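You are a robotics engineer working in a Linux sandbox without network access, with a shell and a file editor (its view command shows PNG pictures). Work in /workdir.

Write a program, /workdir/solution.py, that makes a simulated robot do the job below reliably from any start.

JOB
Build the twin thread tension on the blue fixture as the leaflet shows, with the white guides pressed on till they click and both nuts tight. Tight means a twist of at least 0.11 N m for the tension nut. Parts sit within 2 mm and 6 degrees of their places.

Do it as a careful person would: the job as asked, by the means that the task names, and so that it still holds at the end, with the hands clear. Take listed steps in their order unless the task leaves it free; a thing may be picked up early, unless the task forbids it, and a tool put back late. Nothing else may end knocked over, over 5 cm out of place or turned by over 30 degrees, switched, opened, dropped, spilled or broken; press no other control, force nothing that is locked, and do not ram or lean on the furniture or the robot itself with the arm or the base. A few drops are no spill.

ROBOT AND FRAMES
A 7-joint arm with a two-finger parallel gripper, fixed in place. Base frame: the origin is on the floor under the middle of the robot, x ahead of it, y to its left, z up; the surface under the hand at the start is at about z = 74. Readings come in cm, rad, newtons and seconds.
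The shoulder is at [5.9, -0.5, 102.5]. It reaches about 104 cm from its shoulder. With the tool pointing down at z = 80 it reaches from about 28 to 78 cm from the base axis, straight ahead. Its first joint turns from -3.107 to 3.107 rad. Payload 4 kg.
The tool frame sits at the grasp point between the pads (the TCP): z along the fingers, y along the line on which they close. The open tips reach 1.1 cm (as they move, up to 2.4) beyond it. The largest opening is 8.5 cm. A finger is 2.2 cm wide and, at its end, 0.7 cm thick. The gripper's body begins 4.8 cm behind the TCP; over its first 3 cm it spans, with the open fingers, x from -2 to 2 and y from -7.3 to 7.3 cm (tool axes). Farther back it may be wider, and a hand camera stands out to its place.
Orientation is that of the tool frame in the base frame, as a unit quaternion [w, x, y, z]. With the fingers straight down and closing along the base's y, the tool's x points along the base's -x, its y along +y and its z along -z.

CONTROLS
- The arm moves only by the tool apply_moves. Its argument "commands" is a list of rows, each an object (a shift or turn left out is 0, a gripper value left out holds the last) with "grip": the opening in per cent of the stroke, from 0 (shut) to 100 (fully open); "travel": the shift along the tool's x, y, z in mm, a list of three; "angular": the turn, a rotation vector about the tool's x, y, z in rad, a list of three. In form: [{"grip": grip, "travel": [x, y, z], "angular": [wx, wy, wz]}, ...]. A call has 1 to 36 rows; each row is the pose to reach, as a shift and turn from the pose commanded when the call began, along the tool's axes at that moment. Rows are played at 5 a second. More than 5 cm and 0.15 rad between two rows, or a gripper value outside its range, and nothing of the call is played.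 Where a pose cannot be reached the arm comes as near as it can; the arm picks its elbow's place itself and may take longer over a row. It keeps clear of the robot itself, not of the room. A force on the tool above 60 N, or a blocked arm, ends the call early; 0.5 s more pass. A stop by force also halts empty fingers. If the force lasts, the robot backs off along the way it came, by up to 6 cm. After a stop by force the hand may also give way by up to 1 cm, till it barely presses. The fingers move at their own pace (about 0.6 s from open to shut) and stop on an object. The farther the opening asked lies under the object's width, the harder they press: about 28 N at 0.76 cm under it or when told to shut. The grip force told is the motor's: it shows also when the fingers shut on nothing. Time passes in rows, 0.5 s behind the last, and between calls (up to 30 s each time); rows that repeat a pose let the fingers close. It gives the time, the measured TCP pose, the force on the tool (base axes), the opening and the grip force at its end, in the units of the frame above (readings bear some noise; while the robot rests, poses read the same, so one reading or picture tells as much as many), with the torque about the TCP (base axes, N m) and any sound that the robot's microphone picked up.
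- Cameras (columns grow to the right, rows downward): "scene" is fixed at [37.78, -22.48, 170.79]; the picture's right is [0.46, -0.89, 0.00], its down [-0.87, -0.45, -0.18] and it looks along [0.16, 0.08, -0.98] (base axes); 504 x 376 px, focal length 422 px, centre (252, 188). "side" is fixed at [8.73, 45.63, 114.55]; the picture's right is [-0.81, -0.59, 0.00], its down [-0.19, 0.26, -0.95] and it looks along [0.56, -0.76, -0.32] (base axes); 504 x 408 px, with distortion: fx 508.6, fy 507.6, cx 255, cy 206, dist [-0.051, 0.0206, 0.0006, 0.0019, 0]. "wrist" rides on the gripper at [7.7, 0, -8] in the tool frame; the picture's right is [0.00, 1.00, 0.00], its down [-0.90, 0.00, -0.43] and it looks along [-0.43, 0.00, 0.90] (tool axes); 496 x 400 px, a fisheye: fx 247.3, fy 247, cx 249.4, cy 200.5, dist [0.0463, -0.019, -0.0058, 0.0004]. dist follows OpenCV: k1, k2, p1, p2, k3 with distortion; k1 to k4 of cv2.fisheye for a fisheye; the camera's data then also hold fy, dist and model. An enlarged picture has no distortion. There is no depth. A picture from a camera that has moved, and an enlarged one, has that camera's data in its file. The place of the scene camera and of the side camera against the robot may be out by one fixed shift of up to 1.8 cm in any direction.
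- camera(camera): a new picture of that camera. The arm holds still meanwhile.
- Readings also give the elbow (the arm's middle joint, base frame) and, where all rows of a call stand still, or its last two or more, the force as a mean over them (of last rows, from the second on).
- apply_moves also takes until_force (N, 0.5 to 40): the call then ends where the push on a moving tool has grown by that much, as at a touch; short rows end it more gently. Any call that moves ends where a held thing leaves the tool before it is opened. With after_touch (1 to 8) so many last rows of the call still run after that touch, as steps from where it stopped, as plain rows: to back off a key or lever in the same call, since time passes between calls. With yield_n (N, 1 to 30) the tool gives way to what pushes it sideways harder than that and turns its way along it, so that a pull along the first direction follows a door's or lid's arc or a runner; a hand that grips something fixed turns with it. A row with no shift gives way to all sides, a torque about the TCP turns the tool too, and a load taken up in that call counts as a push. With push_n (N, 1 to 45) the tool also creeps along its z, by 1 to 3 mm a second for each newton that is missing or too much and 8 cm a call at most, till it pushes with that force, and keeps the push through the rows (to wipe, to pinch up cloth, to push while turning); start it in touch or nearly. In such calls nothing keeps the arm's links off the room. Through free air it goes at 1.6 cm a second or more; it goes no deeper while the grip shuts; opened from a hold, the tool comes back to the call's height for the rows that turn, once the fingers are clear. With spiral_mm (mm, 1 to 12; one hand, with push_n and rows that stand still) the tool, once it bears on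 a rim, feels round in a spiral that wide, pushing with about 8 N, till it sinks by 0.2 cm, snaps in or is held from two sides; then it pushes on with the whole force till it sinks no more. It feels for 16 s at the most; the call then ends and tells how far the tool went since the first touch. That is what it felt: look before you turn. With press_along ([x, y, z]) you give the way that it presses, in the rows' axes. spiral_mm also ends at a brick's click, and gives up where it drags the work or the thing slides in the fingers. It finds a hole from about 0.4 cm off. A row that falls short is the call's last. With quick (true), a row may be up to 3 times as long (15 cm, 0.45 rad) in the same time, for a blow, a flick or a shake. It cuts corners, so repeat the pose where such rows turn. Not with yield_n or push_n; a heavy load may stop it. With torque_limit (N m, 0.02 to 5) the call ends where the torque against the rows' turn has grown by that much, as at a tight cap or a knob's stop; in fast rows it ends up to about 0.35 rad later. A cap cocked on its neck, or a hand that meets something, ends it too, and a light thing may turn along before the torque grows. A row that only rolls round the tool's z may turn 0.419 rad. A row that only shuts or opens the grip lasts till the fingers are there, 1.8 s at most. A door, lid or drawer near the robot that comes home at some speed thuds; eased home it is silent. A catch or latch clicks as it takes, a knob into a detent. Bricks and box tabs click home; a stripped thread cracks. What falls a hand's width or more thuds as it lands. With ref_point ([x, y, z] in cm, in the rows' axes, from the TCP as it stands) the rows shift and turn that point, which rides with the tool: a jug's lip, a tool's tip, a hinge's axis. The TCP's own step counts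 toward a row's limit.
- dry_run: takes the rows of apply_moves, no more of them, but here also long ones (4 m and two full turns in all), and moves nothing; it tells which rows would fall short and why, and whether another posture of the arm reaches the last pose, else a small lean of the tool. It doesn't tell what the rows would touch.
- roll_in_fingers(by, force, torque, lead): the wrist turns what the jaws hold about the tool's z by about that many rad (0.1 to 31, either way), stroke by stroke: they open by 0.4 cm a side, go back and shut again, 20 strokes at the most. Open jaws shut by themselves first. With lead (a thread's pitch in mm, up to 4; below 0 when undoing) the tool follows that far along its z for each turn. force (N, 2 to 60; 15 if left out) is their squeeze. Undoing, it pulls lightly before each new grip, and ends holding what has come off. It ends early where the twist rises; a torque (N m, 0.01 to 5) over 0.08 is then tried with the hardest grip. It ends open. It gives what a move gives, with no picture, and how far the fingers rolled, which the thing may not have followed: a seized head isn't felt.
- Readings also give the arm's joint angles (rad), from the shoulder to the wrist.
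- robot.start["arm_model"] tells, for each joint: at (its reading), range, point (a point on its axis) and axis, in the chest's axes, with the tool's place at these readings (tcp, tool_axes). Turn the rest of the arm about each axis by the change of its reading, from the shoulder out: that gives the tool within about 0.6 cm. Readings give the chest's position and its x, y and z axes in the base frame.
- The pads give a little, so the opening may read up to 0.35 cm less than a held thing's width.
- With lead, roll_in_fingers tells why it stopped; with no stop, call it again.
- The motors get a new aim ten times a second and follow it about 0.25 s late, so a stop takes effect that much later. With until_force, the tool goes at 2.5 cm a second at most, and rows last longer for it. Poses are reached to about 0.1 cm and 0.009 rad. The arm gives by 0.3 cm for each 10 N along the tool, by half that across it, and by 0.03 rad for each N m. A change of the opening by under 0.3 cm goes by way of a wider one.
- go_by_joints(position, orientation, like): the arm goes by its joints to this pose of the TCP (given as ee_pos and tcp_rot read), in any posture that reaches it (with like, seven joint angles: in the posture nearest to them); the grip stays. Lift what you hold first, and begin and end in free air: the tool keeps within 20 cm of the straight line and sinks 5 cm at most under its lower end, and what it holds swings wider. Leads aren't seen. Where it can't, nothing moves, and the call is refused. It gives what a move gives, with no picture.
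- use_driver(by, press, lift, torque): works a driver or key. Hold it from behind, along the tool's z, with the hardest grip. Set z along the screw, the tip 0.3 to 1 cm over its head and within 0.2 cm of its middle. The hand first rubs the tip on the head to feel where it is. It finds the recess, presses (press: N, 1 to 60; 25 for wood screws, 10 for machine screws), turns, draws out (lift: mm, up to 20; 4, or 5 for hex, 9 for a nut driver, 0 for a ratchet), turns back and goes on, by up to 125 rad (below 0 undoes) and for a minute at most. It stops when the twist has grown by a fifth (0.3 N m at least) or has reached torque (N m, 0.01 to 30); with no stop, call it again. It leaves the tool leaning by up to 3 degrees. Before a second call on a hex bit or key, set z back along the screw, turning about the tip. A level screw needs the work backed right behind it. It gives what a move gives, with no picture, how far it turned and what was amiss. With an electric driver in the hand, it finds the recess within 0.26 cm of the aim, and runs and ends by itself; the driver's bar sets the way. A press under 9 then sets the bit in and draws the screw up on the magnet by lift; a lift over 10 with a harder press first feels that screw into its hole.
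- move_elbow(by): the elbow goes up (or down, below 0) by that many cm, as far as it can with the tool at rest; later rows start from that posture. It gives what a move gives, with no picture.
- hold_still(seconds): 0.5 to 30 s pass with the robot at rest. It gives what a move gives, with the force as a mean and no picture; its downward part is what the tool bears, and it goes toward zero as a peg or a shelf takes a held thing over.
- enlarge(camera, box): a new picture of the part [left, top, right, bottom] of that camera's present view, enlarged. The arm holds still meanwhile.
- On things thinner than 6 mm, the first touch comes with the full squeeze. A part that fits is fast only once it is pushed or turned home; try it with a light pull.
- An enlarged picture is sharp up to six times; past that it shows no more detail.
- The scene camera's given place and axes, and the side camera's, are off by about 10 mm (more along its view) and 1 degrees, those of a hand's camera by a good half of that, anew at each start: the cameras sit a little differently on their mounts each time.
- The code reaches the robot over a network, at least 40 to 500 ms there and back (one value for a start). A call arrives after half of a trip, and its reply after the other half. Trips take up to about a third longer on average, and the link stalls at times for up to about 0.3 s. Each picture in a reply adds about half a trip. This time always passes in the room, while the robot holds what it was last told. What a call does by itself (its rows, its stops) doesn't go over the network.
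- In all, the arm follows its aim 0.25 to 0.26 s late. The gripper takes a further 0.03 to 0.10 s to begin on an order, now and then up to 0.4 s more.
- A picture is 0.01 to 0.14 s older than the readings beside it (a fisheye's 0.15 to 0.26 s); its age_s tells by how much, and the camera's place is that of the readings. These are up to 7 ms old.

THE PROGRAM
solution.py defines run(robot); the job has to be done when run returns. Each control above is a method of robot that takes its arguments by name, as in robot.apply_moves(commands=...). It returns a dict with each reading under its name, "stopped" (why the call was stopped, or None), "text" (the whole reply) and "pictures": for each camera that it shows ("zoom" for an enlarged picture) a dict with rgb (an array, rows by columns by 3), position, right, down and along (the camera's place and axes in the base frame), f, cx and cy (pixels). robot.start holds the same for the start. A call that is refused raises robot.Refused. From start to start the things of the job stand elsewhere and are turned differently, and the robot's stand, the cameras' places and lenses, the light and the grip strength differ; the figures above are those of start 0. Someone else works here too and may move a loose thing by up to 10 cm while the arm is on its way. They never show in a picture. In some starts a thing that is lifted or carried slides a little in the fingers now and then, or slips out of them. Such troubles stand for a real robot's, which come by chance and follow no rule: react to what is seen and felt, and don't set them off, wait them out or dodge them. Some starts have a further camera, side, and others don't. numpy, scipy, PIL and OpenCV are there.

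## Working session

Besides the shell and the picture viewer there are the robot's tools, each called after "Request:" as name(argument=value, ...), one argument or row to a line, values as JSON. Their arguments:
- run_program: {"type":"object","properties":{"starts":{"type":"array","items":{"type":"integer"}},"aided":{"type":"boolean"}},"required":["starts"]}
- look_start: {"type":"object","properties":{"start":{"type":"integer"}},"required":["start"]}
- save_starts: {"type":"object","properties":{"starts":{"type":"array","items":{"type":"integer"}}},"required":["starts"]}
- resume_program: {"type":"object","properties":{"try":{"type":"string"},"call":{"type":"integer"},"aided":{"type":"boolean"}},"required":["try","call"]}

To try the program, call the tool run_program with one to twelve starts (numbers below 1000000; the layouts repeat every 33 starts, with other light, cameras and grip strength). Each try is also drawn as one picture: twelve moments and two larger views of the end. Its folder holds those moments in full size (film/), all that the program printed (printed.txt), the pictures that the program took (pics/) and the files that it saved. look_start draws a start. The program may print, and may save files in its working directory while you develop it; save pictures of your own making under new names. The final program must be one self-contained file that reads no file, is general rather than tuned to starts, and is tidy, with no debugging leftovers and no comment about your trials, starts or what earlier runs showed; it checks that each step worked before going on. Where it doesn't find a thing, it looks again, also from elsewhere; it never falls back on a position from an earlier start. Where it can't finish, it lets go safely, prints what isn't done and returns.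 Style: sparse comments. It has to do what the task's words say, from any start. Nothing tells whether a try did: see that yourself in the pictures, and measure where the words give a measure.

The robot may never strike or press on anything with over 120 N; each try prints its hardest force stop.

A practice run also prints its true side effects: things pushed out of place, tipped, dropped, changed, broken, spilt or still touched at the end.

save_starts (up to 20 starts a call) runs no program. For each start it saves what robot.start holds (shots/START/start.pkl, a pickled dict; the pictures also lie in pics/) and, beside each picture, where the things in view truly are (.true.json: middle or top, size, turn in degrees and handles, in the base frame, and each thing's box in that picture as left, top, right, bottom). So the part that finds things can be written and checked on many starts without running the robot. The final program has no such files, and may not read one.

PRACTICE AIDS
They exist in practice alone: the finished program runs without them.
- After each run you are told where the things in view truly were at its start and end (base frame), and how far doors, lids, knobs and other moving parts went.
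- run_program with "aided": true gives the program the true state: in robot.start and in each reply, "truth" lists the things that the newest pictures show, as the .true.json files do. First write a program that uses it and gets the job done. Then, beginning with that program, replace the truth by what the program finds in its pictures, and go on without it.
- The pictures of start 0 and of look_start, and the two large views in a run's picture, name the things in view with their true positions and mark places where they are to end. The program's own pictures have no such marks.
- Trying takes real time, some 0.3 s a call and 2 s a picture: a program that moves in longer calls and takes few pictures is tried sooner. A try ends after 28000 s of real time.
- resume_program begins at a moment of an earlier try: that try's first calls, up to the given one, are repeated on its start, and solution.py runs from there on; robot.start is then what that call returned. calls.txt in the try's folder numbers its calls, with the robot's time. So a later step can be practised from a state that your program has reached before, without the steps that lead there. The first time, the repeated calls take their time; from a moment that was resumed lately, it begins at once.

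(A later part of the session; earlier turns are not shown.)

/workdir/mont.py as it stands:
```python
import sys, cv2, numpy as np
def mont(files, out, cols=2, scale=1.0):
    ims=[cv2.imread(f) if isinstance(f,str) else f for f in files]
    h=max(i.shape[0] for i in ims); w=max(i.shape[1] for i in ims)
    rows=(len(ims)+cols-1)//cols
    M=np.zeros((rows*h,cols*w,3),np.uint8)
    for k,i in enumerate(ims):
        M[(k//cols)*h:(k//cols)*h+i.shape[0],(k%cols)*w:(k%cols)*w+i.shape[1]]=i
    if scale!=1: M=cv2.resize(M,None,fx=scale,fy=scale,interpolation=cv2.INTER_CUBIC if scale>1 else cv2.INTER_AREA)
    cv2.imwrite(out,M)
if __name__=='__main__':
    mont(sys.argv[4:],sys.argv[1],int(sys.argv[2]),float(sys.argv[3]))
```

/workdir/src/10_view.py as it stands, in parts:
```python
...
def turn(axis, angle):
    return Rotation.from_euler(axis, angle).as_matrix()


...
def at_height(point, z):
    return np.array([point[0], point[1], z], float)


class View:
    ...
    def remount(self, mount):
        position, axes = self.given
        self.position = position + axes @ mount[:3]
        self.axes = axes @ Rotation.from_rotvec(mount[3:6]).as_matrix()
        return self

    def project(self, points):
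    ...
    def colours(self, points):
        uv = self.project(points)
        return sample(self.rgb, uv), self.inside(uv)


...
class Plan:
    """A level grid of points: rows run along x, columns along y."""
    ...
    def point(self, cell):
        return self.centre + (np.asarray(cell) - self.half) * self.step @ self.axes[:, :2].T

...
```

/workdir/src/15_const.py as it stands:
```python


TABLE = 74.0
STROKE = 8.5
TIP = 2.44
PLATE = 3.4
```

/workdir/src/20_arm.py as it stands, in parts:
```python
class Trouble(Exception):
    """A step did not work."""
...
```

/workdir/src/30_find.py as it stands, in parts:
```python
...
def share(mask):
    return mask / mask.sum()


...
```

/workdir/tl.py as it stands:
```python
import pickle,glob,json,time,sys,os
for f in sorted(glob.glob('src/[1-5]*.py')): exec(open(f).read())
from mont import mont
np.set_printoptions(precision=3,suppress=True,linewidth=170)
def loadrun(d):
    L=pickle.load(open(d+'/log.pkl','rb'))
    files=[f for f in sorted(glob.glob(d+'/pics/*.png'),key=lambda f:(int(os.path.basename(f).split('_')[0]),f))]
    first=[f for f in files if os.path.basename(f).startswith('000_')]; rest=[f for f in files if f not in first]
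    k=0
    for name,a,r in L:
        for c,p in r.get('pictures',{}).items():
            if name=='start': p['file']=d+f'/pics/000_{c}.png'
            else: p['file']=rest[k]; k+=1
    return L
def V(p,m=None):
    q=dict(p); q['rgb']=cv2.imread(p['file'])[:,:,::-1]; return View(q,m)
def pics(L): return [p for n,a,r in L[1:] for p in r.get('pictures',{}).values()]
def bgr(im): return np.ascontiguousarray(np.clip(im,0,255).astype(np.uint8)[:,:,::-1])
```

View /workdir/tmp/a.png

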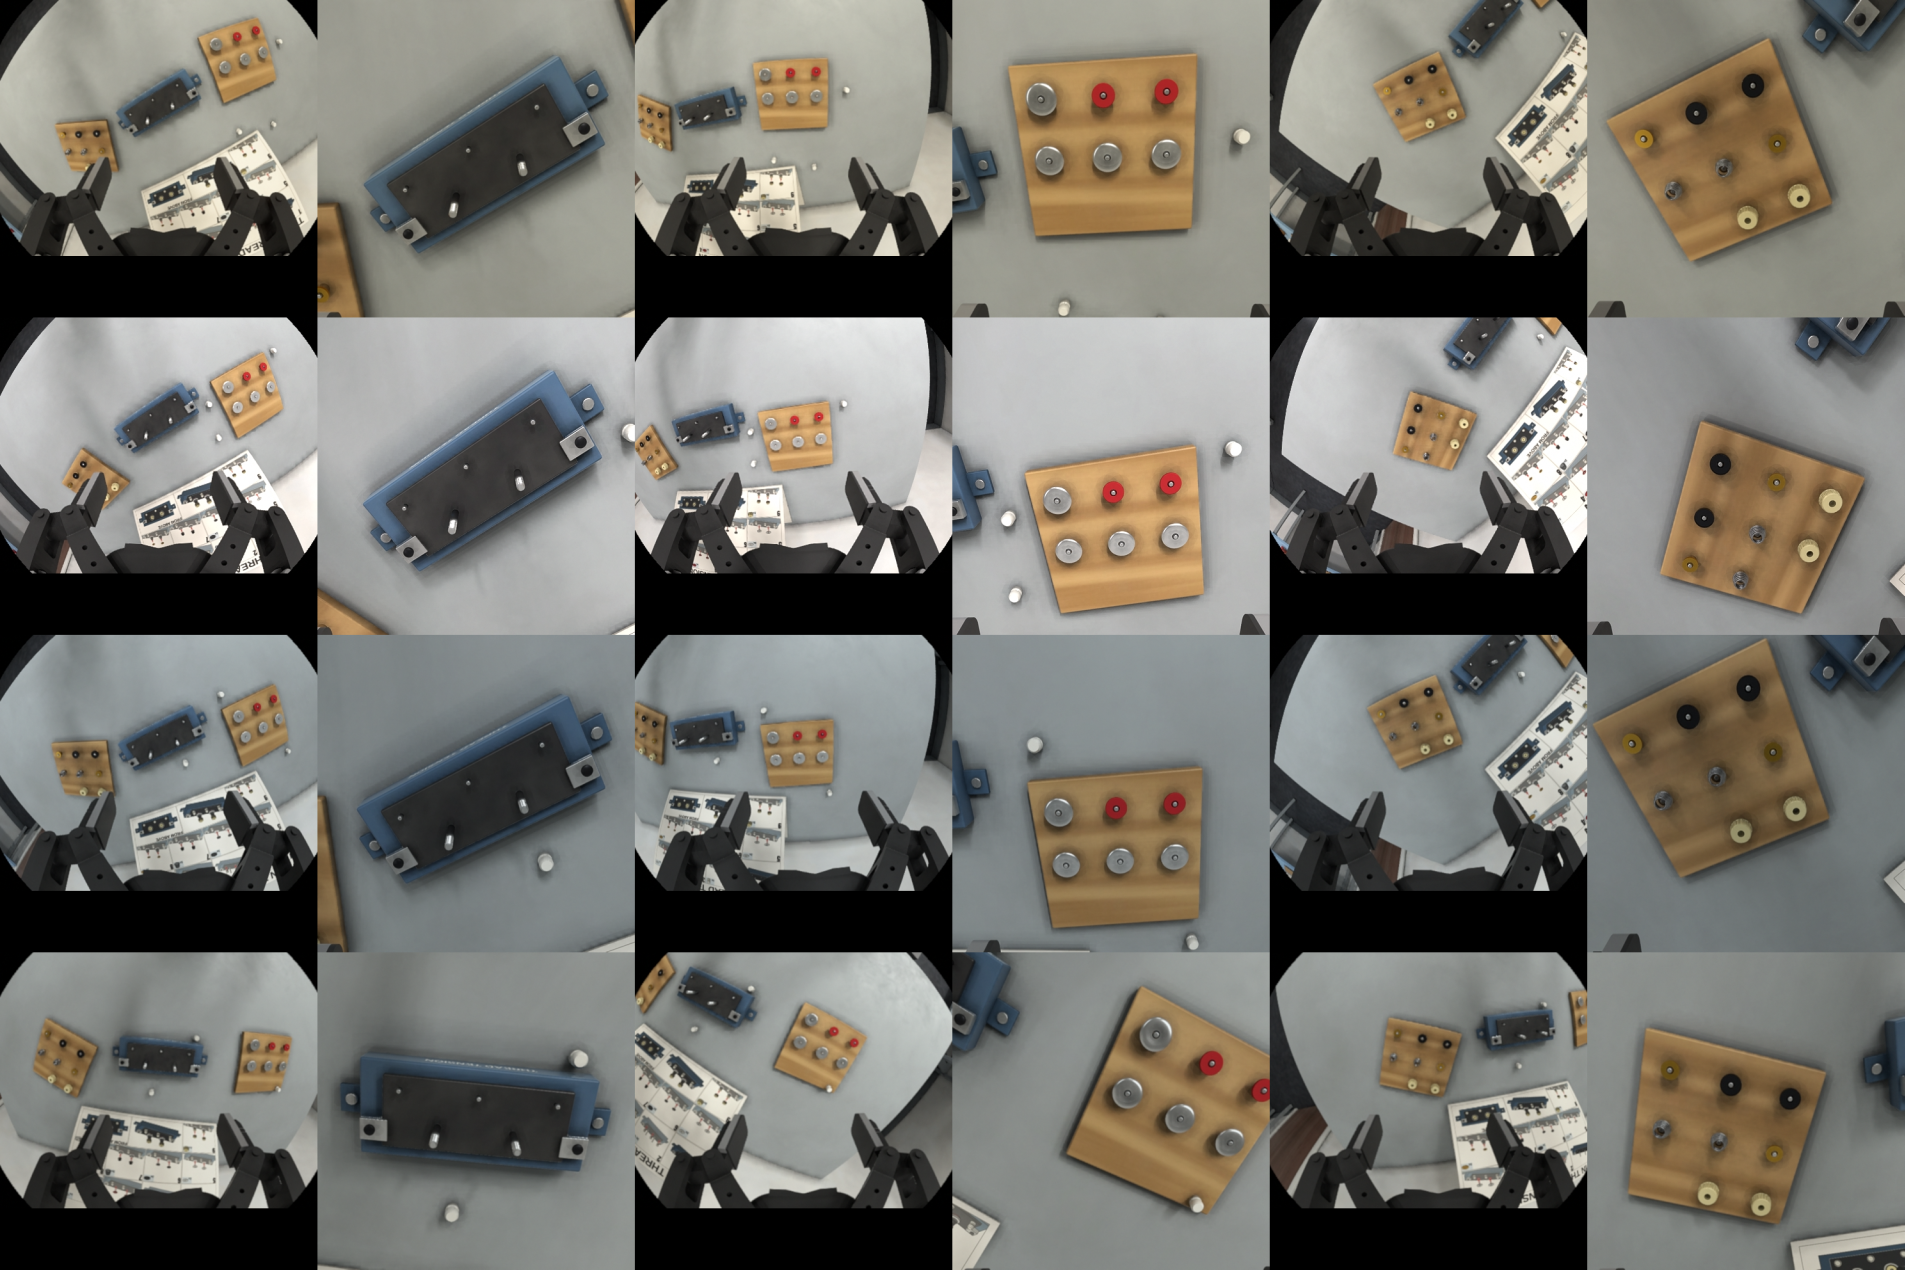

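```bash
cd /workdir; cat > src/35_calib.py <<'EOF'


def peak(score):
    """Place of a map's highest value, to a fraction of a cell."""
    i, j = np.unravel_index(score[1:-1, 1:-1].argmax(), np.subtract(score.shape, 2))
    near = score[i:i + 3, j:j + 3].astype(float)
    shift = [0.5 * (a - c) / min(a - 2 * b + c, -1e-9) for a, b, c in (near[:, 1], near[1])]
    return np.array([i + 1, j + 1]) + np.clip(shift, -1, 1), near[1, 1]


def find_tip(view, guess, radius, reach):
    """The flat round end of a pin or stud near the guess: (pixel, score), or None out of view."""
    plan = Plan(guess, reach + radius + 0.08, 0.01)
    rgb, valid = view.colours(plan.points)
    if not valid.all():
        return None
    grey = cv2.GaussianBlur(rgb.mean(-1), (0, 0), 1.0)
    gx, gy = cv2.Sobel(grey, cv2.CV_32F, 0, 1), cv2.Sobel(grey, cv2.CV_32F, 1, 0)
    slope = np.hypot(gx, gy) + 1e-6
    edge = slope / (slope + 20)
    size = int(radius * 100) + 6
    x, y = np.mgrid[-size:size + 1, -size:size + 1].astype(np.float32)
    away, angle, facing = np.hypot(x, y), np.arctan2(y, x), np.arctan2(gy, gx)
    ring = share(np.exp(-0.5 * (away - radius * 100) ** 2))
    score = cv2.filter2D(edge, -1, ring - 2 * share(away < radius * 100 - 4).astype(np.float32))
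    for wave in (np.cos, np.sin):
        score += cv2.filter2D(edge * wave(2 * facing), -1, ring * wave(2 * angle))
    cell, best = peak(score[size:-size, size:-size])
    return view.project(plan.point(cell + size)), best


def find_pins(view, centre, yaw):
    """Rough pixels of the three bright pins on the dark plate, and how well they stand out."""
    plan = Plan(centre + PINS[1] @ turn('z', yaw).T, (2.6, 8.8), 0.04, yaw)
    rgb, valid = view.colours(plan.points)
    grey = np.log(rgb.mean(-1) + 20)
    ring = np.hypot(*np.mgrid[-13:14, -13:14])
    dots = (cv2.GaussianBlur(grey, (0, 0), 2.5) - cv2.dilate(cv2.GaussianBlur(grey, (0, 0), 1.5), np.uint8(ring.round() == 13))) * valid
    wide = cv2.dilate(dots, np.ones((7, 7), np.uint8))
    middles = np.moveaxis(np.mgrid[-40:41, -40:41], 0, -1) + plan.half
    best = (-np.inf, None)
    for tilt in np.arange(-0.12, 0.121, 0.015):
        cells = np.round(middles[..., None, :] + np.outer(PINS[:, 1], [-np.sin(tilt), np.cos(tilt)]) / plan.step).astype(int)
        score = np.sqrt(np.maximum(wide[cells[..., 0], cells[..., 1]], 0)).sum(-1)
        if score.max() > best[0]:
            best = score.max(), cells[np.unravel_index(score.argmax(), score.shape)]
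    found = [cell - 6 + peak(dots[cell[0] - 6:cell[0] + 7, cell[1] - 6:cell[1] + 7])[0] for cell in best[1]]
    return view.project(plan.point(found)), min(wide[tuple(cell)] for cell in best[1])


def posts(fixture):
    """Tips of the three pins and two studs for a fixture pose (x, y, table height, yaw)."""
    return fixture[:3] + np.vstack([PINS, STUDS]) @ turn('z', fixture[3]).T


def adjust(sightings, mount, fixture):
    """Camera mount and fixture pose that best explain (view, post, pixel) sightings, and the misfit."""
    def misfit(x):
        tips = posts(x[6:])
        errors = [(view.remount(x[:6]).project(tips[post]) - pixel) / view.focal * np.linalg.norm(tips[post] - view.position)
                  for view, post, pixel in sightings]
        return np.r_[np.ravel(errors), x[:3] * 0.01, x[3:6] * 0.6]
    fit = least_squares(misfit, np.r_[mount, fixture], loss='soft_l1', f_scale=0.015)
    return fit.x[:6], fit.x[6:], np.median(np.abs(misfit(fit.x)[:-6]))


def sight_posts(views, mount, fixture, reach):
    sightings = []
    for view in views:
        for post, tip in enumerate(posts(fixture)):
            found = find_tip(view.remount(mount), tip, PIN_END if post < 3 else STUD_END, reach)
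            if found and found[1] > 0.25:
                sightings.append((view, post, found[0]))
    return sightings


def calibrate(views, mount, fixture):
    sightings = []
    for view in views:
        pixels, contrast = find_pins(view.remount(mount), fixture[:3], fixture[3])
        if contrast > 0.1:
            sightings += [(view, post, pixel) for post, pixel in enumerate(pixels)]
    if len(sightings) < 9:
        raise Trouble('the pins of the fixture do not show')
    mount, fixture, misfit = adjust(sightings, mount, fixture)
    for reach in (0.15, 0.08):
        mount, fixture, misfit = adjust(sight_posts(views, mount, fixture, reach), mount, fixture)
    return mount, fixture, misfit
EOF
cat >> src/15_const.py <<'EOF'
PINS = np.array([[-1.9, y, 4.17] for y in (-6.2, 0.0, 6.2)])
STUDS = np.array([[0.9, y, 7.54] for y in (-3.1, 3.1)])
PIN_END, STUD_END = 0.125, 0.2
EOF
cat > t6.py <<'EOF'
exec(open('/workdir/tl.py').read())
ims=[]
out={}
for s in (2,5,9,11):
    L=loadrun(f'runs/009_start{s}'); P=pics(L)
    F,yaw=[a for n,a,r in L if n=='mark' and a[0]=='F'][0][1:]
    views=[V(p) for p in P[6:11]]
    t=time.time()
    print([find_pins(v,at_height(F,74),yaw)[1] for v in views])
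    m,fx,e=calibrate(views,np.zeros(6),np.r_[F[:2],74,yaw]); print(s,m*10,fx,e*10,time.time()-t)
    out[s]=m,fx
    S=sight_posts(views,m,fx,.08); print(len(S))
    for drop in range(5):
        m2,f2,e2=adjust([x for x in S if x[0] is not views[drop]],m,fx); print('   ',(m2-m)*10,(f2-fx)*10)
    for v in views:
        v.remount(m)
        for k,tip in enumerate(posts(fx)):
            im=bgr(v.colours(Plan(tip,.37,.01).points)[0]); cv2.circle(im,(37,37),20 if k>2 else 12,(0,0,255),1,cv2.LINE_AA); ims.append(im)
mont(ims,'tmp/a.png',25,1)
pickle.dump(out,open('tmp/cal009.pkl','wb'))
EOF
python3 t6.py
```

```text
[np.float32(0.46211672), np.float32(0.2244587), np.float32(0.26902628), np.float32(0.3489499), np.float32(0.32549858)]
2 [-1.799  1.198 -7.726  0.108 -0.062 -0.147] [61.306 -9.975 73.991  0.015] 0.10842165232282581 1.0491561889648438
24
    [ 0.161  0.349  0.225  0.009 -0.03   0.042] [ 0.05  -0.411 -0.067 -0.036]
    [ 0.539  0.041  0.021  0.007 -0.032  0.08 ] [-0.088  0.071  0.016 -0.085]
    [-0.113 -0.323  0.028 -0.01   0.002  0.025] [-0.029  0.053 -0.191 -0.022]
    [ 0.369  0.078 -0.057 -0.001 -0.006 -0.015] [0.218 0.025 0.153 0.007]
    [-0.585 -0.02   0.072  0.001  0.026 -0.007] [-0.11  -0.004 -0.059  0.011]
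[np.float32(0.4644227), np.float32(0.22839689), np.float32(0.40965462), np.float32(0.43414497), np.float32(0.45938587)]
5 [ 2.747  1.728 -5.303  0.004 -0.072  0.247] [ 56.364 -10.019  73.917  -0.017] 0.17518039770632798 1.1192395687103271
25
    [ 2.094  0.035 -0.704 -0.041 -0.094  0.141] [ 0.657  0.286  0.832 -0.155]
    [ 5.908  0.307 -1.233 -0.02  -0.377  0.903] [-0.16  -0.055  1.495 -0.981]
    [-1.637  0.112  0.698  0.025  0.101 -0.146] [ 0.047 -0.146 -0.812  0.174]
    [ 1.252 -0.312  0.148 -0.016 -0.08   0.028] [-0.218 -0.009  0.073 -0.066]
    [ 0.913 -0.364 -0.016 -0.02  -0.058  0.027] [-0.132  0.085  0.115 -0.049]
[np.float32(0.5563412), np.float32(0.36617088), np.float32(0.52415895), np.float32(0.52604294), np.float32(0.5130024)]
9 [-8.317  2.284 -0.43   0.057 -0.01  -0.007] [56.322 -4.975 74.009 -0.001] 0.10667625893529345 0.8813648223876953
24
    [-0.165  1.157  0.089  0.046  0.013 -0.053] [ 0.218 -0.073  0.275  0.061]
    [ 0.013  0.349 -0.327  0.013  0.005 -0.031] [-0.028  0.049  0.465  0.034]
    [ 0.323 -0.632  0.161 -0.02  -0.025  0.058] [-0.077  0.016 -0.354 -0.066]
    [ 0.193 -0.095  0.047 -0.013 -0.007  0.002] [ 0.151 -0.118  0.039 -0.004]
    [-0.317 -0.005 -0.036 -0.002  0.017 -0.021] [-0.029  0.018  0.023  0.022]
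[np.float32(0.5377979), np.float32(0.6625681), np.float32(0.5621333), np.float32(0.55041456), np.float32(0.5593004)]
11 [-3.24  -0.638 -4.929  0.149 -0.068  0.116] [ 56.374 -14.997  74.096  -0.005] 0.07317919009708214 1.0791053771972656
25
    [ 0.21   0.262 -0.115  0.01  -0.023  0.009] [ 0.018 -0.236  0.177 -0.011]
    [-0.153  0.172 -0.316  0.005  0.005  0.045] [-0.026  0.03   0.256 -0.051]
    [-0.34  -0.474  0.065 -0.02   0.019 -0.024] [ 0.018 -0.023 -0.2    0.024]
    [-0.11   0.093  0.122  0.002  0.009  0.003] [0.013 0.099 0.007 0.004]
    [ 0.067 -0.098  0.032 -0.004 -0.004  0.003] [-0.015 -0.007  0.003  0.   ]
```

View /workdir/tmp/a.png

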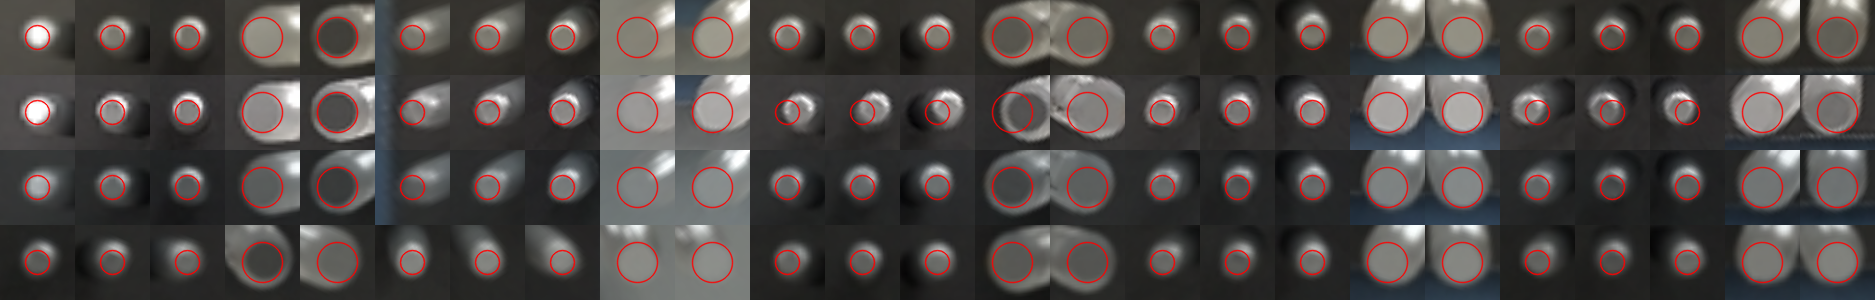

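```bash
cd /workdir; cat > t7.py <<'EOF'
exec(open('/workdir/tl.py').read())
for s in (2,5,9,11):
    L=loadrun(f'runs/009_start{s}'); print(s)
    for n,a,r in L:
        if 'ee_pos' in r: last=r
        for c,p in r.get('pictures',{}).items():
            if c in('wrist','zoom'):
                Rt=Rotation.from_quat(np.roll(last['tcp_rot'],-1)).as_matrix(); v=V(p)
                print('  ',n,last['time_s'],Rt.T@(v.position-last['ee_pos']),(Rt.T@v.axes)[:,2],p['age_s'])
EOF
python3 t7.py | awk 'NR<=14 || (NR>=21 && NR<=26) || (NR>=35 && NR<=39)'
```

```text
2
   start 0.0 [ 7.7   0.03 -7.97] [-0.43   0.     0.903] 0.197
   camera 4.8 [ 7.719  0.027 -7.981] [-0.43   0.     0.903] 0.202
   enlarge 4.8 [ 7.727  0.021 -7.991] [-0.43   0.     0.903] 0.197
   camera 8.0 [ 7.694  0.081 -7.967] [-0.43   0.001  0.903] 0.178
   enlarge 8.0 [ 7.706  0.089 -7.937] [-0.43   0.002  0.903] 0.188
   camera 11.6 [ 7.677 -0.009 -7.91 ] [-0.43  -0.002  0.903] 0.196
   enlarge 11.6 [ 7.681  0.019 -7.869] [-0.43  -0.003  0.903] 0.205
   enlarge 14.2 [ 7.686  0.014 -7.983] [-0.43  -0.     0.903] 0.198
   enlarge 16.2 [ 7.736 -0.007 -7.945] [-0.431  0.001  0.902] 0.182
   enlarge 18.8 [ 7.698  0.042 -7.97 ] [-0.431 -0.001  0.903] 0.184
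   enlarge 20.8 [ 7.706 -0.007 -7.97 ] [-0.429  0.001  0.903] 0.175
   enlarge 22.5 [ 7.704  0.009 -7.955] [-0.431  0.     0.903] 0.204
5
   enlarge 10.8 [ 7.642  0.087 -7.885] [-0.431 -0.004  0.903] 0.215
   enlarge 13.3 [ 7.641  0.018 -7.973] [-0.431  0.001  0.903] 0.214
   enlarge 15.4 [ 7.733  0.053 -7.981] [-0.432 -0.002  0.902] 0.224
   enlarge 18.6 [ 7.652  0.036 -7.952] [-0.431 -0.002  0.902] 0.234
   enlarge 20.4 [ 7.619  0.028 -7.945] [-0.431 -0.003  0.902] 0.211
   enlarge 22.1 [ 7.631 -0.05  -7.954] [-0.431 -0.001  0.902] 0.213
   enlarge 18.8 [ 7.696 -0.009 -7.96 ] [-0.43  -0.001  0.903] 0.237
   enlarge 21.2 [ 7.733  0.052 -7.981] [-0.431  0.     0.902] 0.248
   enlarge 24.1 [ 7.703 -0.    -7.974] [-0.429 -0.001  0.903] 0.234
   enlarge 26.3 [ 7.676  0.012 -7.96 ] [-0.429  0.001  0.903] 0.247
   enlarge 28.3 [ 7.673  0.014 -7.972] [-0.43  -0.001  0.903] 0.237
```

```bash
cd /workdir; ls -la . src runs tmp shots | head -150; cat src/*.py
```

```text
.:
total 96
drwxr-xr-x  8 agent agent  4096 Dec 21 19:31 .
drwxr-xr-x 22 root  root   4096 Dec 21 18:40 ..
-rw-r--r--  1 agent agent   874 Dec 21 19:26 dbg.py
-rw-r--r--  1 agent agent  2490 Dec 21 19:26 exp.py
-rw-r--r--  1 agent agent  3497 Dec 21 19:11 lib0.py
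-rw-r--r--  1 agent agent   628 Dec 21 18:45 mont.py
drwxr-xr-x  2 agent agent  4096 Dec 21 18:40 pics
drwxr-xr-x 13 agent agent  4096 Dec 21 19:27 runs
drwxr-xr-x 14 agent agent  4096 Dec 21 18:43 shots
-rw-r--r--  1 agent agent 12983 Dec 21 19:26 solution.py
drwxr-xr-x  2 agent agent  4096 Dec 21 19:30 src
drwxr-xr-x  3 agent agent  4096 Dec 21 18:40 start0
-rw-r--r--  1 agent agent   245 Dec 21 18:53 t1.py
-rw-r--r--  1 agent agent  2443 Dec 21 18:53 t2.py
-rw-r--r--  1 agent agent  2579 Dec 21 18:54 t3.py
-rw-r--r--  1 agent agent  1282 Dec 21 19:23 t4.py
-rw-r--r--  1 agent agent   474 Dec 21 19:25 t5.py
-rw-r--r--  1 agent agent   889 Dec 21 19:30 t6.py
-rw-r--r--  1 agent agent   437 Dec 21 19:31 t7.py
-rw-r--r--  1 agent agent   930 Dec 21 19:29 tl.py
drwxr-xr-x  2 agent agent  4096 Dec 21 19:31 tmp

runs:
total 52
drwxr-xr-x 13 agent agent 4096 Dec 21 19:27 .
drwxr-xr-x  8 agent agent 4096 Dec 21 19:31 ..
drwxr-xr-x  4 agent agent 4096 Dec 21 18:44 002_start0
drwxr-xr-x  4 agent agent 4096 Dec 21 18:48 003_start0
drwxr-xr-x  4 agent agent 4096 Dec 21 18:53 004_start0
drwxr-xr-x  4 agent agent 4096 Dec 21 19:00 005_start0
drwxr-xr-x  4 agent agent 4096 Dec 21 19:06 006_start0
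drwxr-xr-x  4 agent agent 4096 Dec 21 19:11 007_start0
drwxr-xr-x  4 agent agent 4096 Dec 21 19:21 008_start0
drwxr-xr-x  4 agent agent 4096 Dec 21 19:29 009_start11
drwxr-xr-x  4 agent agent 4096 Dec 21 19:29 009_start2
drwxr-xr-x  4 agent agent 4096 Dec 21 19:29 009_start5
drwxr-xr-x  4 agent agent 4096 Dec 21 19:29 009_start9

shots:
total 56
drwxr-xr-x 14 agent agent 4096 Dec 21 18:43 .
drwxr-xr-x  8 agent agent 4096 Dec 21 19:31 ..
drwxr-xr-x  3 agent agent 4096 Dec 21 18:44 0
drwxr-xr-x  3 agent agent 4096 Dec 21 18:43 1
drwxr-xr-x  3 agent agent 4096 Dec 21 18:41 10
drwxr-xr-x  3 agent agent 4096 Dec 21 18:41 11
drwxr-xr-x  3 agent agent 4096 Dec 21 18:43 2
drwxr-xr-x  3 agent agent 4096 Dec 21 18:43 3
drwxr-xr-x  3 agent agent 4096 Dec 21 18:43 4
drwxr-xr-x  3 agent agent 4096 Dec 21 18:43 5
drwxr-xr-x  3 agent agent 4096 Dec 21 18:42 6
drwxr-xr-x  3 agent agent 4096 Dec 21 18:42 7
drwxr-xr-x  3 agent agent 4096 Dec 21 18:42 8
drwxr-xr-x  3 agent agent 4096 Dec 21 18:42 9

src:
total 32
drwxr-xr-x 2 agent agent 4096 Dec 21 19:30 .
drwxr-xr-x 8 agent agent 4096 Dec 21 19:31 ..
-rw-r--r-- 1 agent agent 3684 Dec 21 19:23 10_view.py
-rw-r--r-- 1 agent agent  199 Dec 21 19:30 15_const.py
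-rw-r--r-- 1 agent agent 4018 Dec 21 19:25 20_arm.py
-rw-r--r-- 1 agent agent 1866 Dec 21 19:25 30_find.py
-rw-r--r-- 1 agent agent 4373 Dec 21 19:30 35_calib.py

tmp:
total 59684
drwxr-xr-x 2 agent agent     4096 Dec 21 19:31 .
drwxr-xr-x 8 agent agent     4096 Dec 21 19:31 ..
-rw-r--r-- 1 agent agent   637831 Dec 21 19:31 a.png
-rw-r--r-- 1 agent agent  2930873 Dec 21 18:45 b.png
-rw-r--r-- 1 agent agent 53178695 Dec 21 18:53 ba0.pkl
-rw-r--r-- 1 agent agent  2335907 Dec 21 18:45 c.png
-rw-r--r-- 1 agent agent      698 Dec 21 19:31 cal009.pkl
-rw-r--r-- 1 agent agent  2009192 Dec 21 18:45 d.png
"""Builds the twin thread tension. Lengths are in cm, angles in rad."""
import cv2
import numpy as np
from scipy.optimize import least_squares
from scipy.spatial.transform import Rotation

UP = np.array([0.0, 0.0, 1.0])


def turn(axis, angle):
    return Rotation.from_euler(axis, angle).as_matrix()


def pointing_down(yaw=0.0, lean=0.0):
    """Tool axes with the camera towards the robot; lean tips the fingers away from the camera."""
    return turn('z', yaw) @ turn('y', -lean) @ np.diag([-1.0, 1.0, -1.0])


def unit(v):
    return v / np.maximum(np.linalg.norm(v, axis=-1, keepdims=True), 1e-12)


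def wrap(angle):
    return (angle + np.pi) % (2 * np.pi) - np.pi


def at_height(point, z):
    return np.array([point[0], point[1], z], float)


class View:
    """A picture with its camera; mount is the hand camera's correction (shift, turn)."""

    def __init__(self, picture, mount=None):
        self.rgb = np.ascontiguousarray(picture['rgb'][..., :3]).astype(np.float32)
        axes = np.array([picture['right'], picture['down'], picture['along']], float).T
        self.given = np.array(picture['position'], float), Rotation.from_matrix(axes).as_matrix()
        self.focal = np.array([picture['f'], picture.get('fy', picture['f'])], float)
        self.centre = np.array([picture['cx'], picture['cy']], float) - 0.5
        self.fisheye = picture['dist'] if picture.get('model') == 'fisheye' else None
        self.remount(np.zeros(6) if mount is None else mount)

    def remount(self, mount):
        position, axes = self.given
        self.position = position + axes @ mount[:3]
        self.axes = axes @ Rotation.from_rotvec(mount[3:6]).as_matrix()
        return self

    def project(self, points):
        c = (np.asarray(points, float) - self.position) @ self.axes
        if self.fisheye is None:
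            return c[..., :2] / np.maximum(c[..., 2:], 1e-3) * self.focal + self.centre
        off = np.maximum(np.linalg.norm(c[..., :2], axis=-1, keepdims=True), 1e-9)
        angle = np.minimum(np.arctan2(off, c[..., 2:]), 1.5)
        bent = angle * np.polyval(np.r_[self.fisheye[::-1], 1.0], angle ** 2)
        return c[..., :2] / off * bent * self.focal + self.centre

    def inside(self, uv, margin=1.0):
        h, w = self.rgb.shape[:2]
        ok = (uv[..., 0] > margin) & (uv[..., 0] < w - 1 - margin)
        ok &= (uv[..., 1] > margin) & (uv[..., 1] < h - 1 - margin)
        if self.fisheye is not None:
            ok &= np.linalg.norm(uv - self.centre, axis=-1) < 1.02 * self.focal[0]
        return ok

    def colours(self, points):
        uv = self.project(points)
        return sample(self.rgb, uv), self.inside(uv)


def sample(image, uv):
    flat = uv.reshape(-1, 2).astype(np.float32)
    count = len(flat)
    flat = np.pad(flat, ((0, -count % 512), (0, 0))).reshape(-1, 512, 2)
    got = cv2.remap(image, flat, None, cv2.INTER_LINEAR, borderMode=cv2.BORDER_REPLICATE)
    return got.reshape(-1, *image.shape[2:])[:count].reshape(uv.shape[:-1] + image.shape[2:])


class Plan:
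    """A level grid of points: rows run along x, columns along y."""

    def __init__(self, centre, half, step, yaw=0.0):
        self.centre, self.step, self.axes = np.array(centre, float), step, turn('z', yaw)
        self.half = np.round(np.broadcast_to(half, 2) / step).astype(int)
        self.shape = tuple(2 * self.half + 1)
        self.points = self.point(np.moveaxis(np.indices(self.shape), 0, -1))

    def point(self, cell):
        return self.centre + (np.asarray(cell) - self.half) * self.step @ self.axes[:, :2].T

    def cell(self, point):
        return (np.asarray(point) - self.centre) @ self.axes[:, :2] / self.step + self.half


TABLE = 74.0
STROKE = 8.5
TIP = 2.44
PLATE = 3.4
PINS = np.array([[-1.9, y, 4.17] for y in (-6.2, 0.0, 6.2)])
STUDS = np.array([[0.9, y, 7.54] for y in (-3.1, 3.1)])
PIN_END, STUD_END = 0.125, 0.2


class Trouble(Exception):
    """A step did not work."""


class Slipped(Trouble):
    """The part has left the fingers."""


class Arm:
    """Moves the tool to poses in the base frame and takes the hand camera's pictures."""

    def __init__(self, robot):
        self.robot = robot
        self.mount = np.zeros(6)
        self.note(robot.start)
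        self.first_view = View(robot.start['pictures']['wrist'])
        self.lens = self.first_view.focal, self.first_view.centre, self.first_view.fisheye
        position, axes = self.first_view.given
        self.camera = self.axes.T @ (position - self.position), self.axes.T @ axes
        self.side = -1.0 if self.reply['joint angles'][6] > 0 else 1.0
        self.shoulder = np.array(robot.start['chest position']) + robot.start['arm_model']['point'][0]

    def note(self, reply):
        self.reply = reply
        self.position = np.array(reply['ee_pos'], float)
        self.axes = Rotation.from_quat(np.roll(reply['tcp_rot'], -1)).as_matrix()
        self.width = reply['grip_width']
        self.force = np.array(reply.get('mean force', reply['ft_force']), float)
        self.stopped = reply['stopped'] or ''
        return reply

    def bearing(self, point):
        return np.arctan2(point[1] - self.shoulder[1], point[0] - self.shoulder[0])

    def easy_yaw(self, point):
        """A yaw that keeps the last joint off its limit and the camera on the robot's side."""
        return self.bearing(point) + 0.4 * self.side

    def row(self, position, axes, width):
        row = {'travel': (10 * self.axes.T @ (position - self.position)).tolist(),
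               'angular': Rotation.from_matrix(self.axes.T @ axes).as_rotvec().tolist()}
        if width is not None:
            row['grip'] = float(np.clip(width / STROKE * 100, 0, 100))
        return row

    def rows(self, legs, width, step):
        rows, here, facing = [], self.position, self.axes
        for position, axes in legs:
            position, axes = np.asarray(position, float), facing if axes is None else axes
            swing = Rotation.from_matrix(facing.T @ axes).as_rotvec()
            count = int(max(np.linalg.norm(position - here) / step, np.linalg.norm(swing) / 0.13)) + 1
            for share in np.arange(1, count + 1) / count:
                rows.append((here + share * (position - here), facing @ Rotation.from_rotvec(share * swing).as_matrix()))
            here, facing = position, axes
        return rows

    def follow(self, legs, width=None, step=3.5, hold=0, **options):
        """Runs through (position, axes) legs; axes of None keep the orientation."""
        poses = self.rows(legs, width, step)
        poses += poses[-1:] * hold
        for first in range(0, len(poses), 36):
            self.note(self.robot.apply_moves(commands=[self.row(*pose, width) for pose in poses[first:first + 36]], **options))
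            if self.stopped:
                break
        return self.reply

    def move(self, position, axes=None, **options):
        return self.follow([(position, axes)], **options)

    def look(self):
        return View(self.robot.camera(camera='wrist')['pictures']['wrist'], self.mount)

    def zoom(self, point, radius):
        """An enlarged picture that shows a ball of this radius round the point."""
        guess = self.first_view
        guess = View.__new__(View)
        guess.focal, guess.centre, guess.fisheye = self.lens
        guess.given = self.position + self.axes @ self.camera[0], self.axes @ self.camera[1]
        guess.remount(self.mount)
        ring = radius * np.array([[1, 0], [0, 1], [-1, 0], [0, -1]]) @ guess.axes[:, :2].T
        uv = guess.project(point + ring)
        middle, half = uv.mean(0), max(np.ptp(uv, axis=0).max() / 2, 36)
        size = np.array(self.first_view.rgb.shape[1::-1])
        box = np.r_[np.clip(middle - half, 0, size - 40), np.clip(middle + half, 40, size)]
        return View(self.robot.enlarge(camera='wrist', box=[int(v) for v in box])['pictures']['zoom'], self.mount)


def tints(rgb, valid):
    """Log brightness, blueness and redness against the table, which fills most of a wide view."""
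    logs = np.log(rgb + 8.0)
    light = logs.mean(-1)
    plain = valid & (light > np.percentile(light[valid], 45))
    logs = logs - np.median(logs[plain], axis=0)
    return logs.mean(-1), logs[..., 2] - logs[..., 0], logs[..., 0] - logs[..., 1]


def match(layers, plan, template, yaws):
    """Best (score, place, yaw) of a template, a function of local x and y that weighs each layer."""
    reach = int(12.5 / plan.step)
    cells = np.moveaxis(np.mgrid[-reach:reach + 1, -reach:reach + 1], 0, -1) * plan.step
    best = (-np.inf, None, None)
    for yaw in yaws:
        local = cells @ (plan.axes.T @ turn('z', yaw))[:2, :2]
        score = sum(cv2.filter2D(layer.astype(np.float32), -1, weights.astype(np.float32), borderType=cv2.BORDER_CONSTANT)
                    for layer, weights in zip(layers, template(local[..., 0], local[..., 1])))
        cell = np.unravel_index(score.argmax(), score.shape)
        if score[cell] > best[0]:
            best = score[cell], plan.point(cell), yaw
    return best


def share(mask):
    return mask / mask.sum()


def fixture_template(x, y):
    plate = (abs(x) < 3.0) & (abs(y) < 7.5)
    block = (abs(x) < 4.2) & (abs(y) < 9.3)
    around = (abs(x) < 7.0) & (abs(y) < 11.0) & ~block
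    return share(block & ~plate) - 0.5 * share(plate) - 0.5 * share(around), share(plate) - share(around)


def find_fixture(view, table):
    plan = Plan(at_height(view.position + [12, 0, 0], table + PLATE - 0.3), (38, 58), 0.3)
    rgb, valid = view.colours(plan.points)
    light, blue, _ = tints(rgb, valid)
    layers = np.clip((blue - 0.15) / 0.25, 0, 1) * valid, np.clip((-light - 0.3) / 0.4, 0, 1) * valid * 0.5
    return match(layers, plan, fixture_template, np.radians(np.arange(-88, 92, 4)))


def peak(score):
    """Place of a map's highest value, to a fraction of a cell."""
    i, j = np.unravel_index(score[1:-1, 1:-1].argmax(), np.subtract(score.shape, 2))
    near = score[i:i + 3, j:j + 3].astype(float)
    shift = [0.5 * (a - c) / min(a - 2 * b + c, -1e-9) for a, b, c in (near[:, 1], near[1])]
    return np.array([i + 1, j + 1]) + np.clip(shift, -1, 1), near[1, 1]


def find_tip(view, guess, radius, reach):
    """The flat round end of a pin or stud near the guess: (pixel, score), or None out of view."""
    plan = Plan(guess, reach + radius + 0.08, 0.01)
    rgb, valid = view.colours(plan.points)
    if not valid.all():
        return None
    grey = cv2.GaussianBlur(rgb.mean(-1), (0, 0), 1.0)
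    gx, gy = cv2.Sobel(grey, cv2.CV_32F, 0, 1), cv2.Sobel(grey, cv2.CV_32F, 1, 0)
    slope = np.hypot(gx, gy) + 1e-6
    edge = slope / (slope + 20)
    size = int(radius * 100) + 6
    x, y = np.mgrid[-size:size + 1, -size:size + 1].astype(np.float32)
    away, angle, facing = np.hypot(x, y), np.arctan2(y, x), np.arctan2(gy, gx)
    ring = share(np.exp(-0.5 * (away - radius * 100) ** 2))
    score = cv2.filter2D(edge, -1, ring - 2 * share(away < radius * 100 - 4).astype(np.float32))
    for wave in (np.cos, np.sin):
        score += cv2.filter2D(edge * wave(2 * facing), -1, ring * wave(2 * angle))
    cell, best = peak(score[size:-size, size:-size])
    return view.project(plan.point(cell + size)), best


def find_pins(view, centre, yaw):
    """Rough pixels of the three bright pins on the dark plate, and how well they stand out."""
    plan = Plan(centre + PINS[1] @ turn('z', yaw).T, (2.6, 8.8), 0.04, yaw)
    rgb, valid = view.colours(plan.points)
    grey = np.log(rgb.mean(-1) + 20)
    ring = np.hypot(*np.mgrid[-13:14, -13:14])
    dots = (cv2.GaussianBlur(grey, (0, 0), 2.5) - cv2.dilate(cv2.GaussianBlur(grey, (0, 0), 1.5), np.uint8(ring.round() == 13))) * valid
    wide = cv2.dilate(dots, np.ones((7, 7), np.uint8))
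    middles = np.moveaxis(np.mgrid[-40:41, -40:41], 0, -1) + plan.half
    best = (-np.inf, None)
    for tilt in np.arange(-0.12, 0.121, 0.015):
        cells = np.round(middles[..., None, :] + np.outer(PINS[:, 1], [-np.sin(tilt), np.cos(tilt)]) / plan.step).astype(int)
        score = np.sqrt(np.maximum(wide[cells[..., 0], cells[..., 1]], 0)).sum(-1)
        if score.max() > best[0]:
            best = score.max(), cells[np.unravel_index(score.argmax(), score.shape)]
    found = [cell - 6 + peak(dots[cell[0] - 6:cell[0] + 7, cell[1] - 6:cell[1] + 7])[0] for cell in best[1]]
    return view.project(plan.point(found)), min(wide[tuple(cell)] for cell in best[1])


def posts(fixture):
    """Tips of the three pins and two studs for a fixture pose (x, y, table height, yaw)."""
    return fixture[:3] + np.vstack([PINS, STUDS]) @ turn('z', fixture[3]).T


def adjust(sightings, mount, fixture):
    """Camera mount and fixture pose that best explain (view, post, pixel) sightings, and the misfit."""
    def misfit(x):
        tips = posts(x[6:])
        errors = [(view.remount(x[:6]).project(tips[post]) - pixel) / view.focal * np.linalg.norm(tips[post] - view.position)
                  for view, post, pixel in sightings]
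        return np.r_[np.ravel(errors), x[:3] * 0.01, x[3:6] * 0.6]
    fit = least_squares(misfit, np.r_[mount, fixture], loss='soft_l1', f_scale=0.015)
    return fit.x[:6], fit.x[6:], np.median(np.abs(misfit(fit.x)[:-6]))


def sight_posts(views, mount, fixture, reach):
    sightings = []
    for view in views:
        for post, tip in enumerate(posts(fixture)):
            found = find_tip(view.remount(mount), tip, PIN_END if post < 3 else STUD_END, reach)
            if found and found[1] > 0.25:
                sightings.append((view, post, found[0]))
    return sightings


def calibrate(views, mount, fixture):
    sightings = []
    for view in views:
        pixels, contrast = find_pins(view.remount(mount), fixture[:3], fixture[3])
        if contrast > 0.1:
            sightings += [(view, post, pixel) for post, pixel in enumerate(pixels)]
    if len(sightings) < 9:
        raise Trouble('the pins of the fixture do not show')
    mount, fixture, misfit = adjust(sightings, mount, fixture)
    for reach in (0.15, 0.08):
        mount, fixture, misfit = adjust(sight_posts(views, mount, fixture, reach), mount, fixture)
    return mount, fixture, misfit
```

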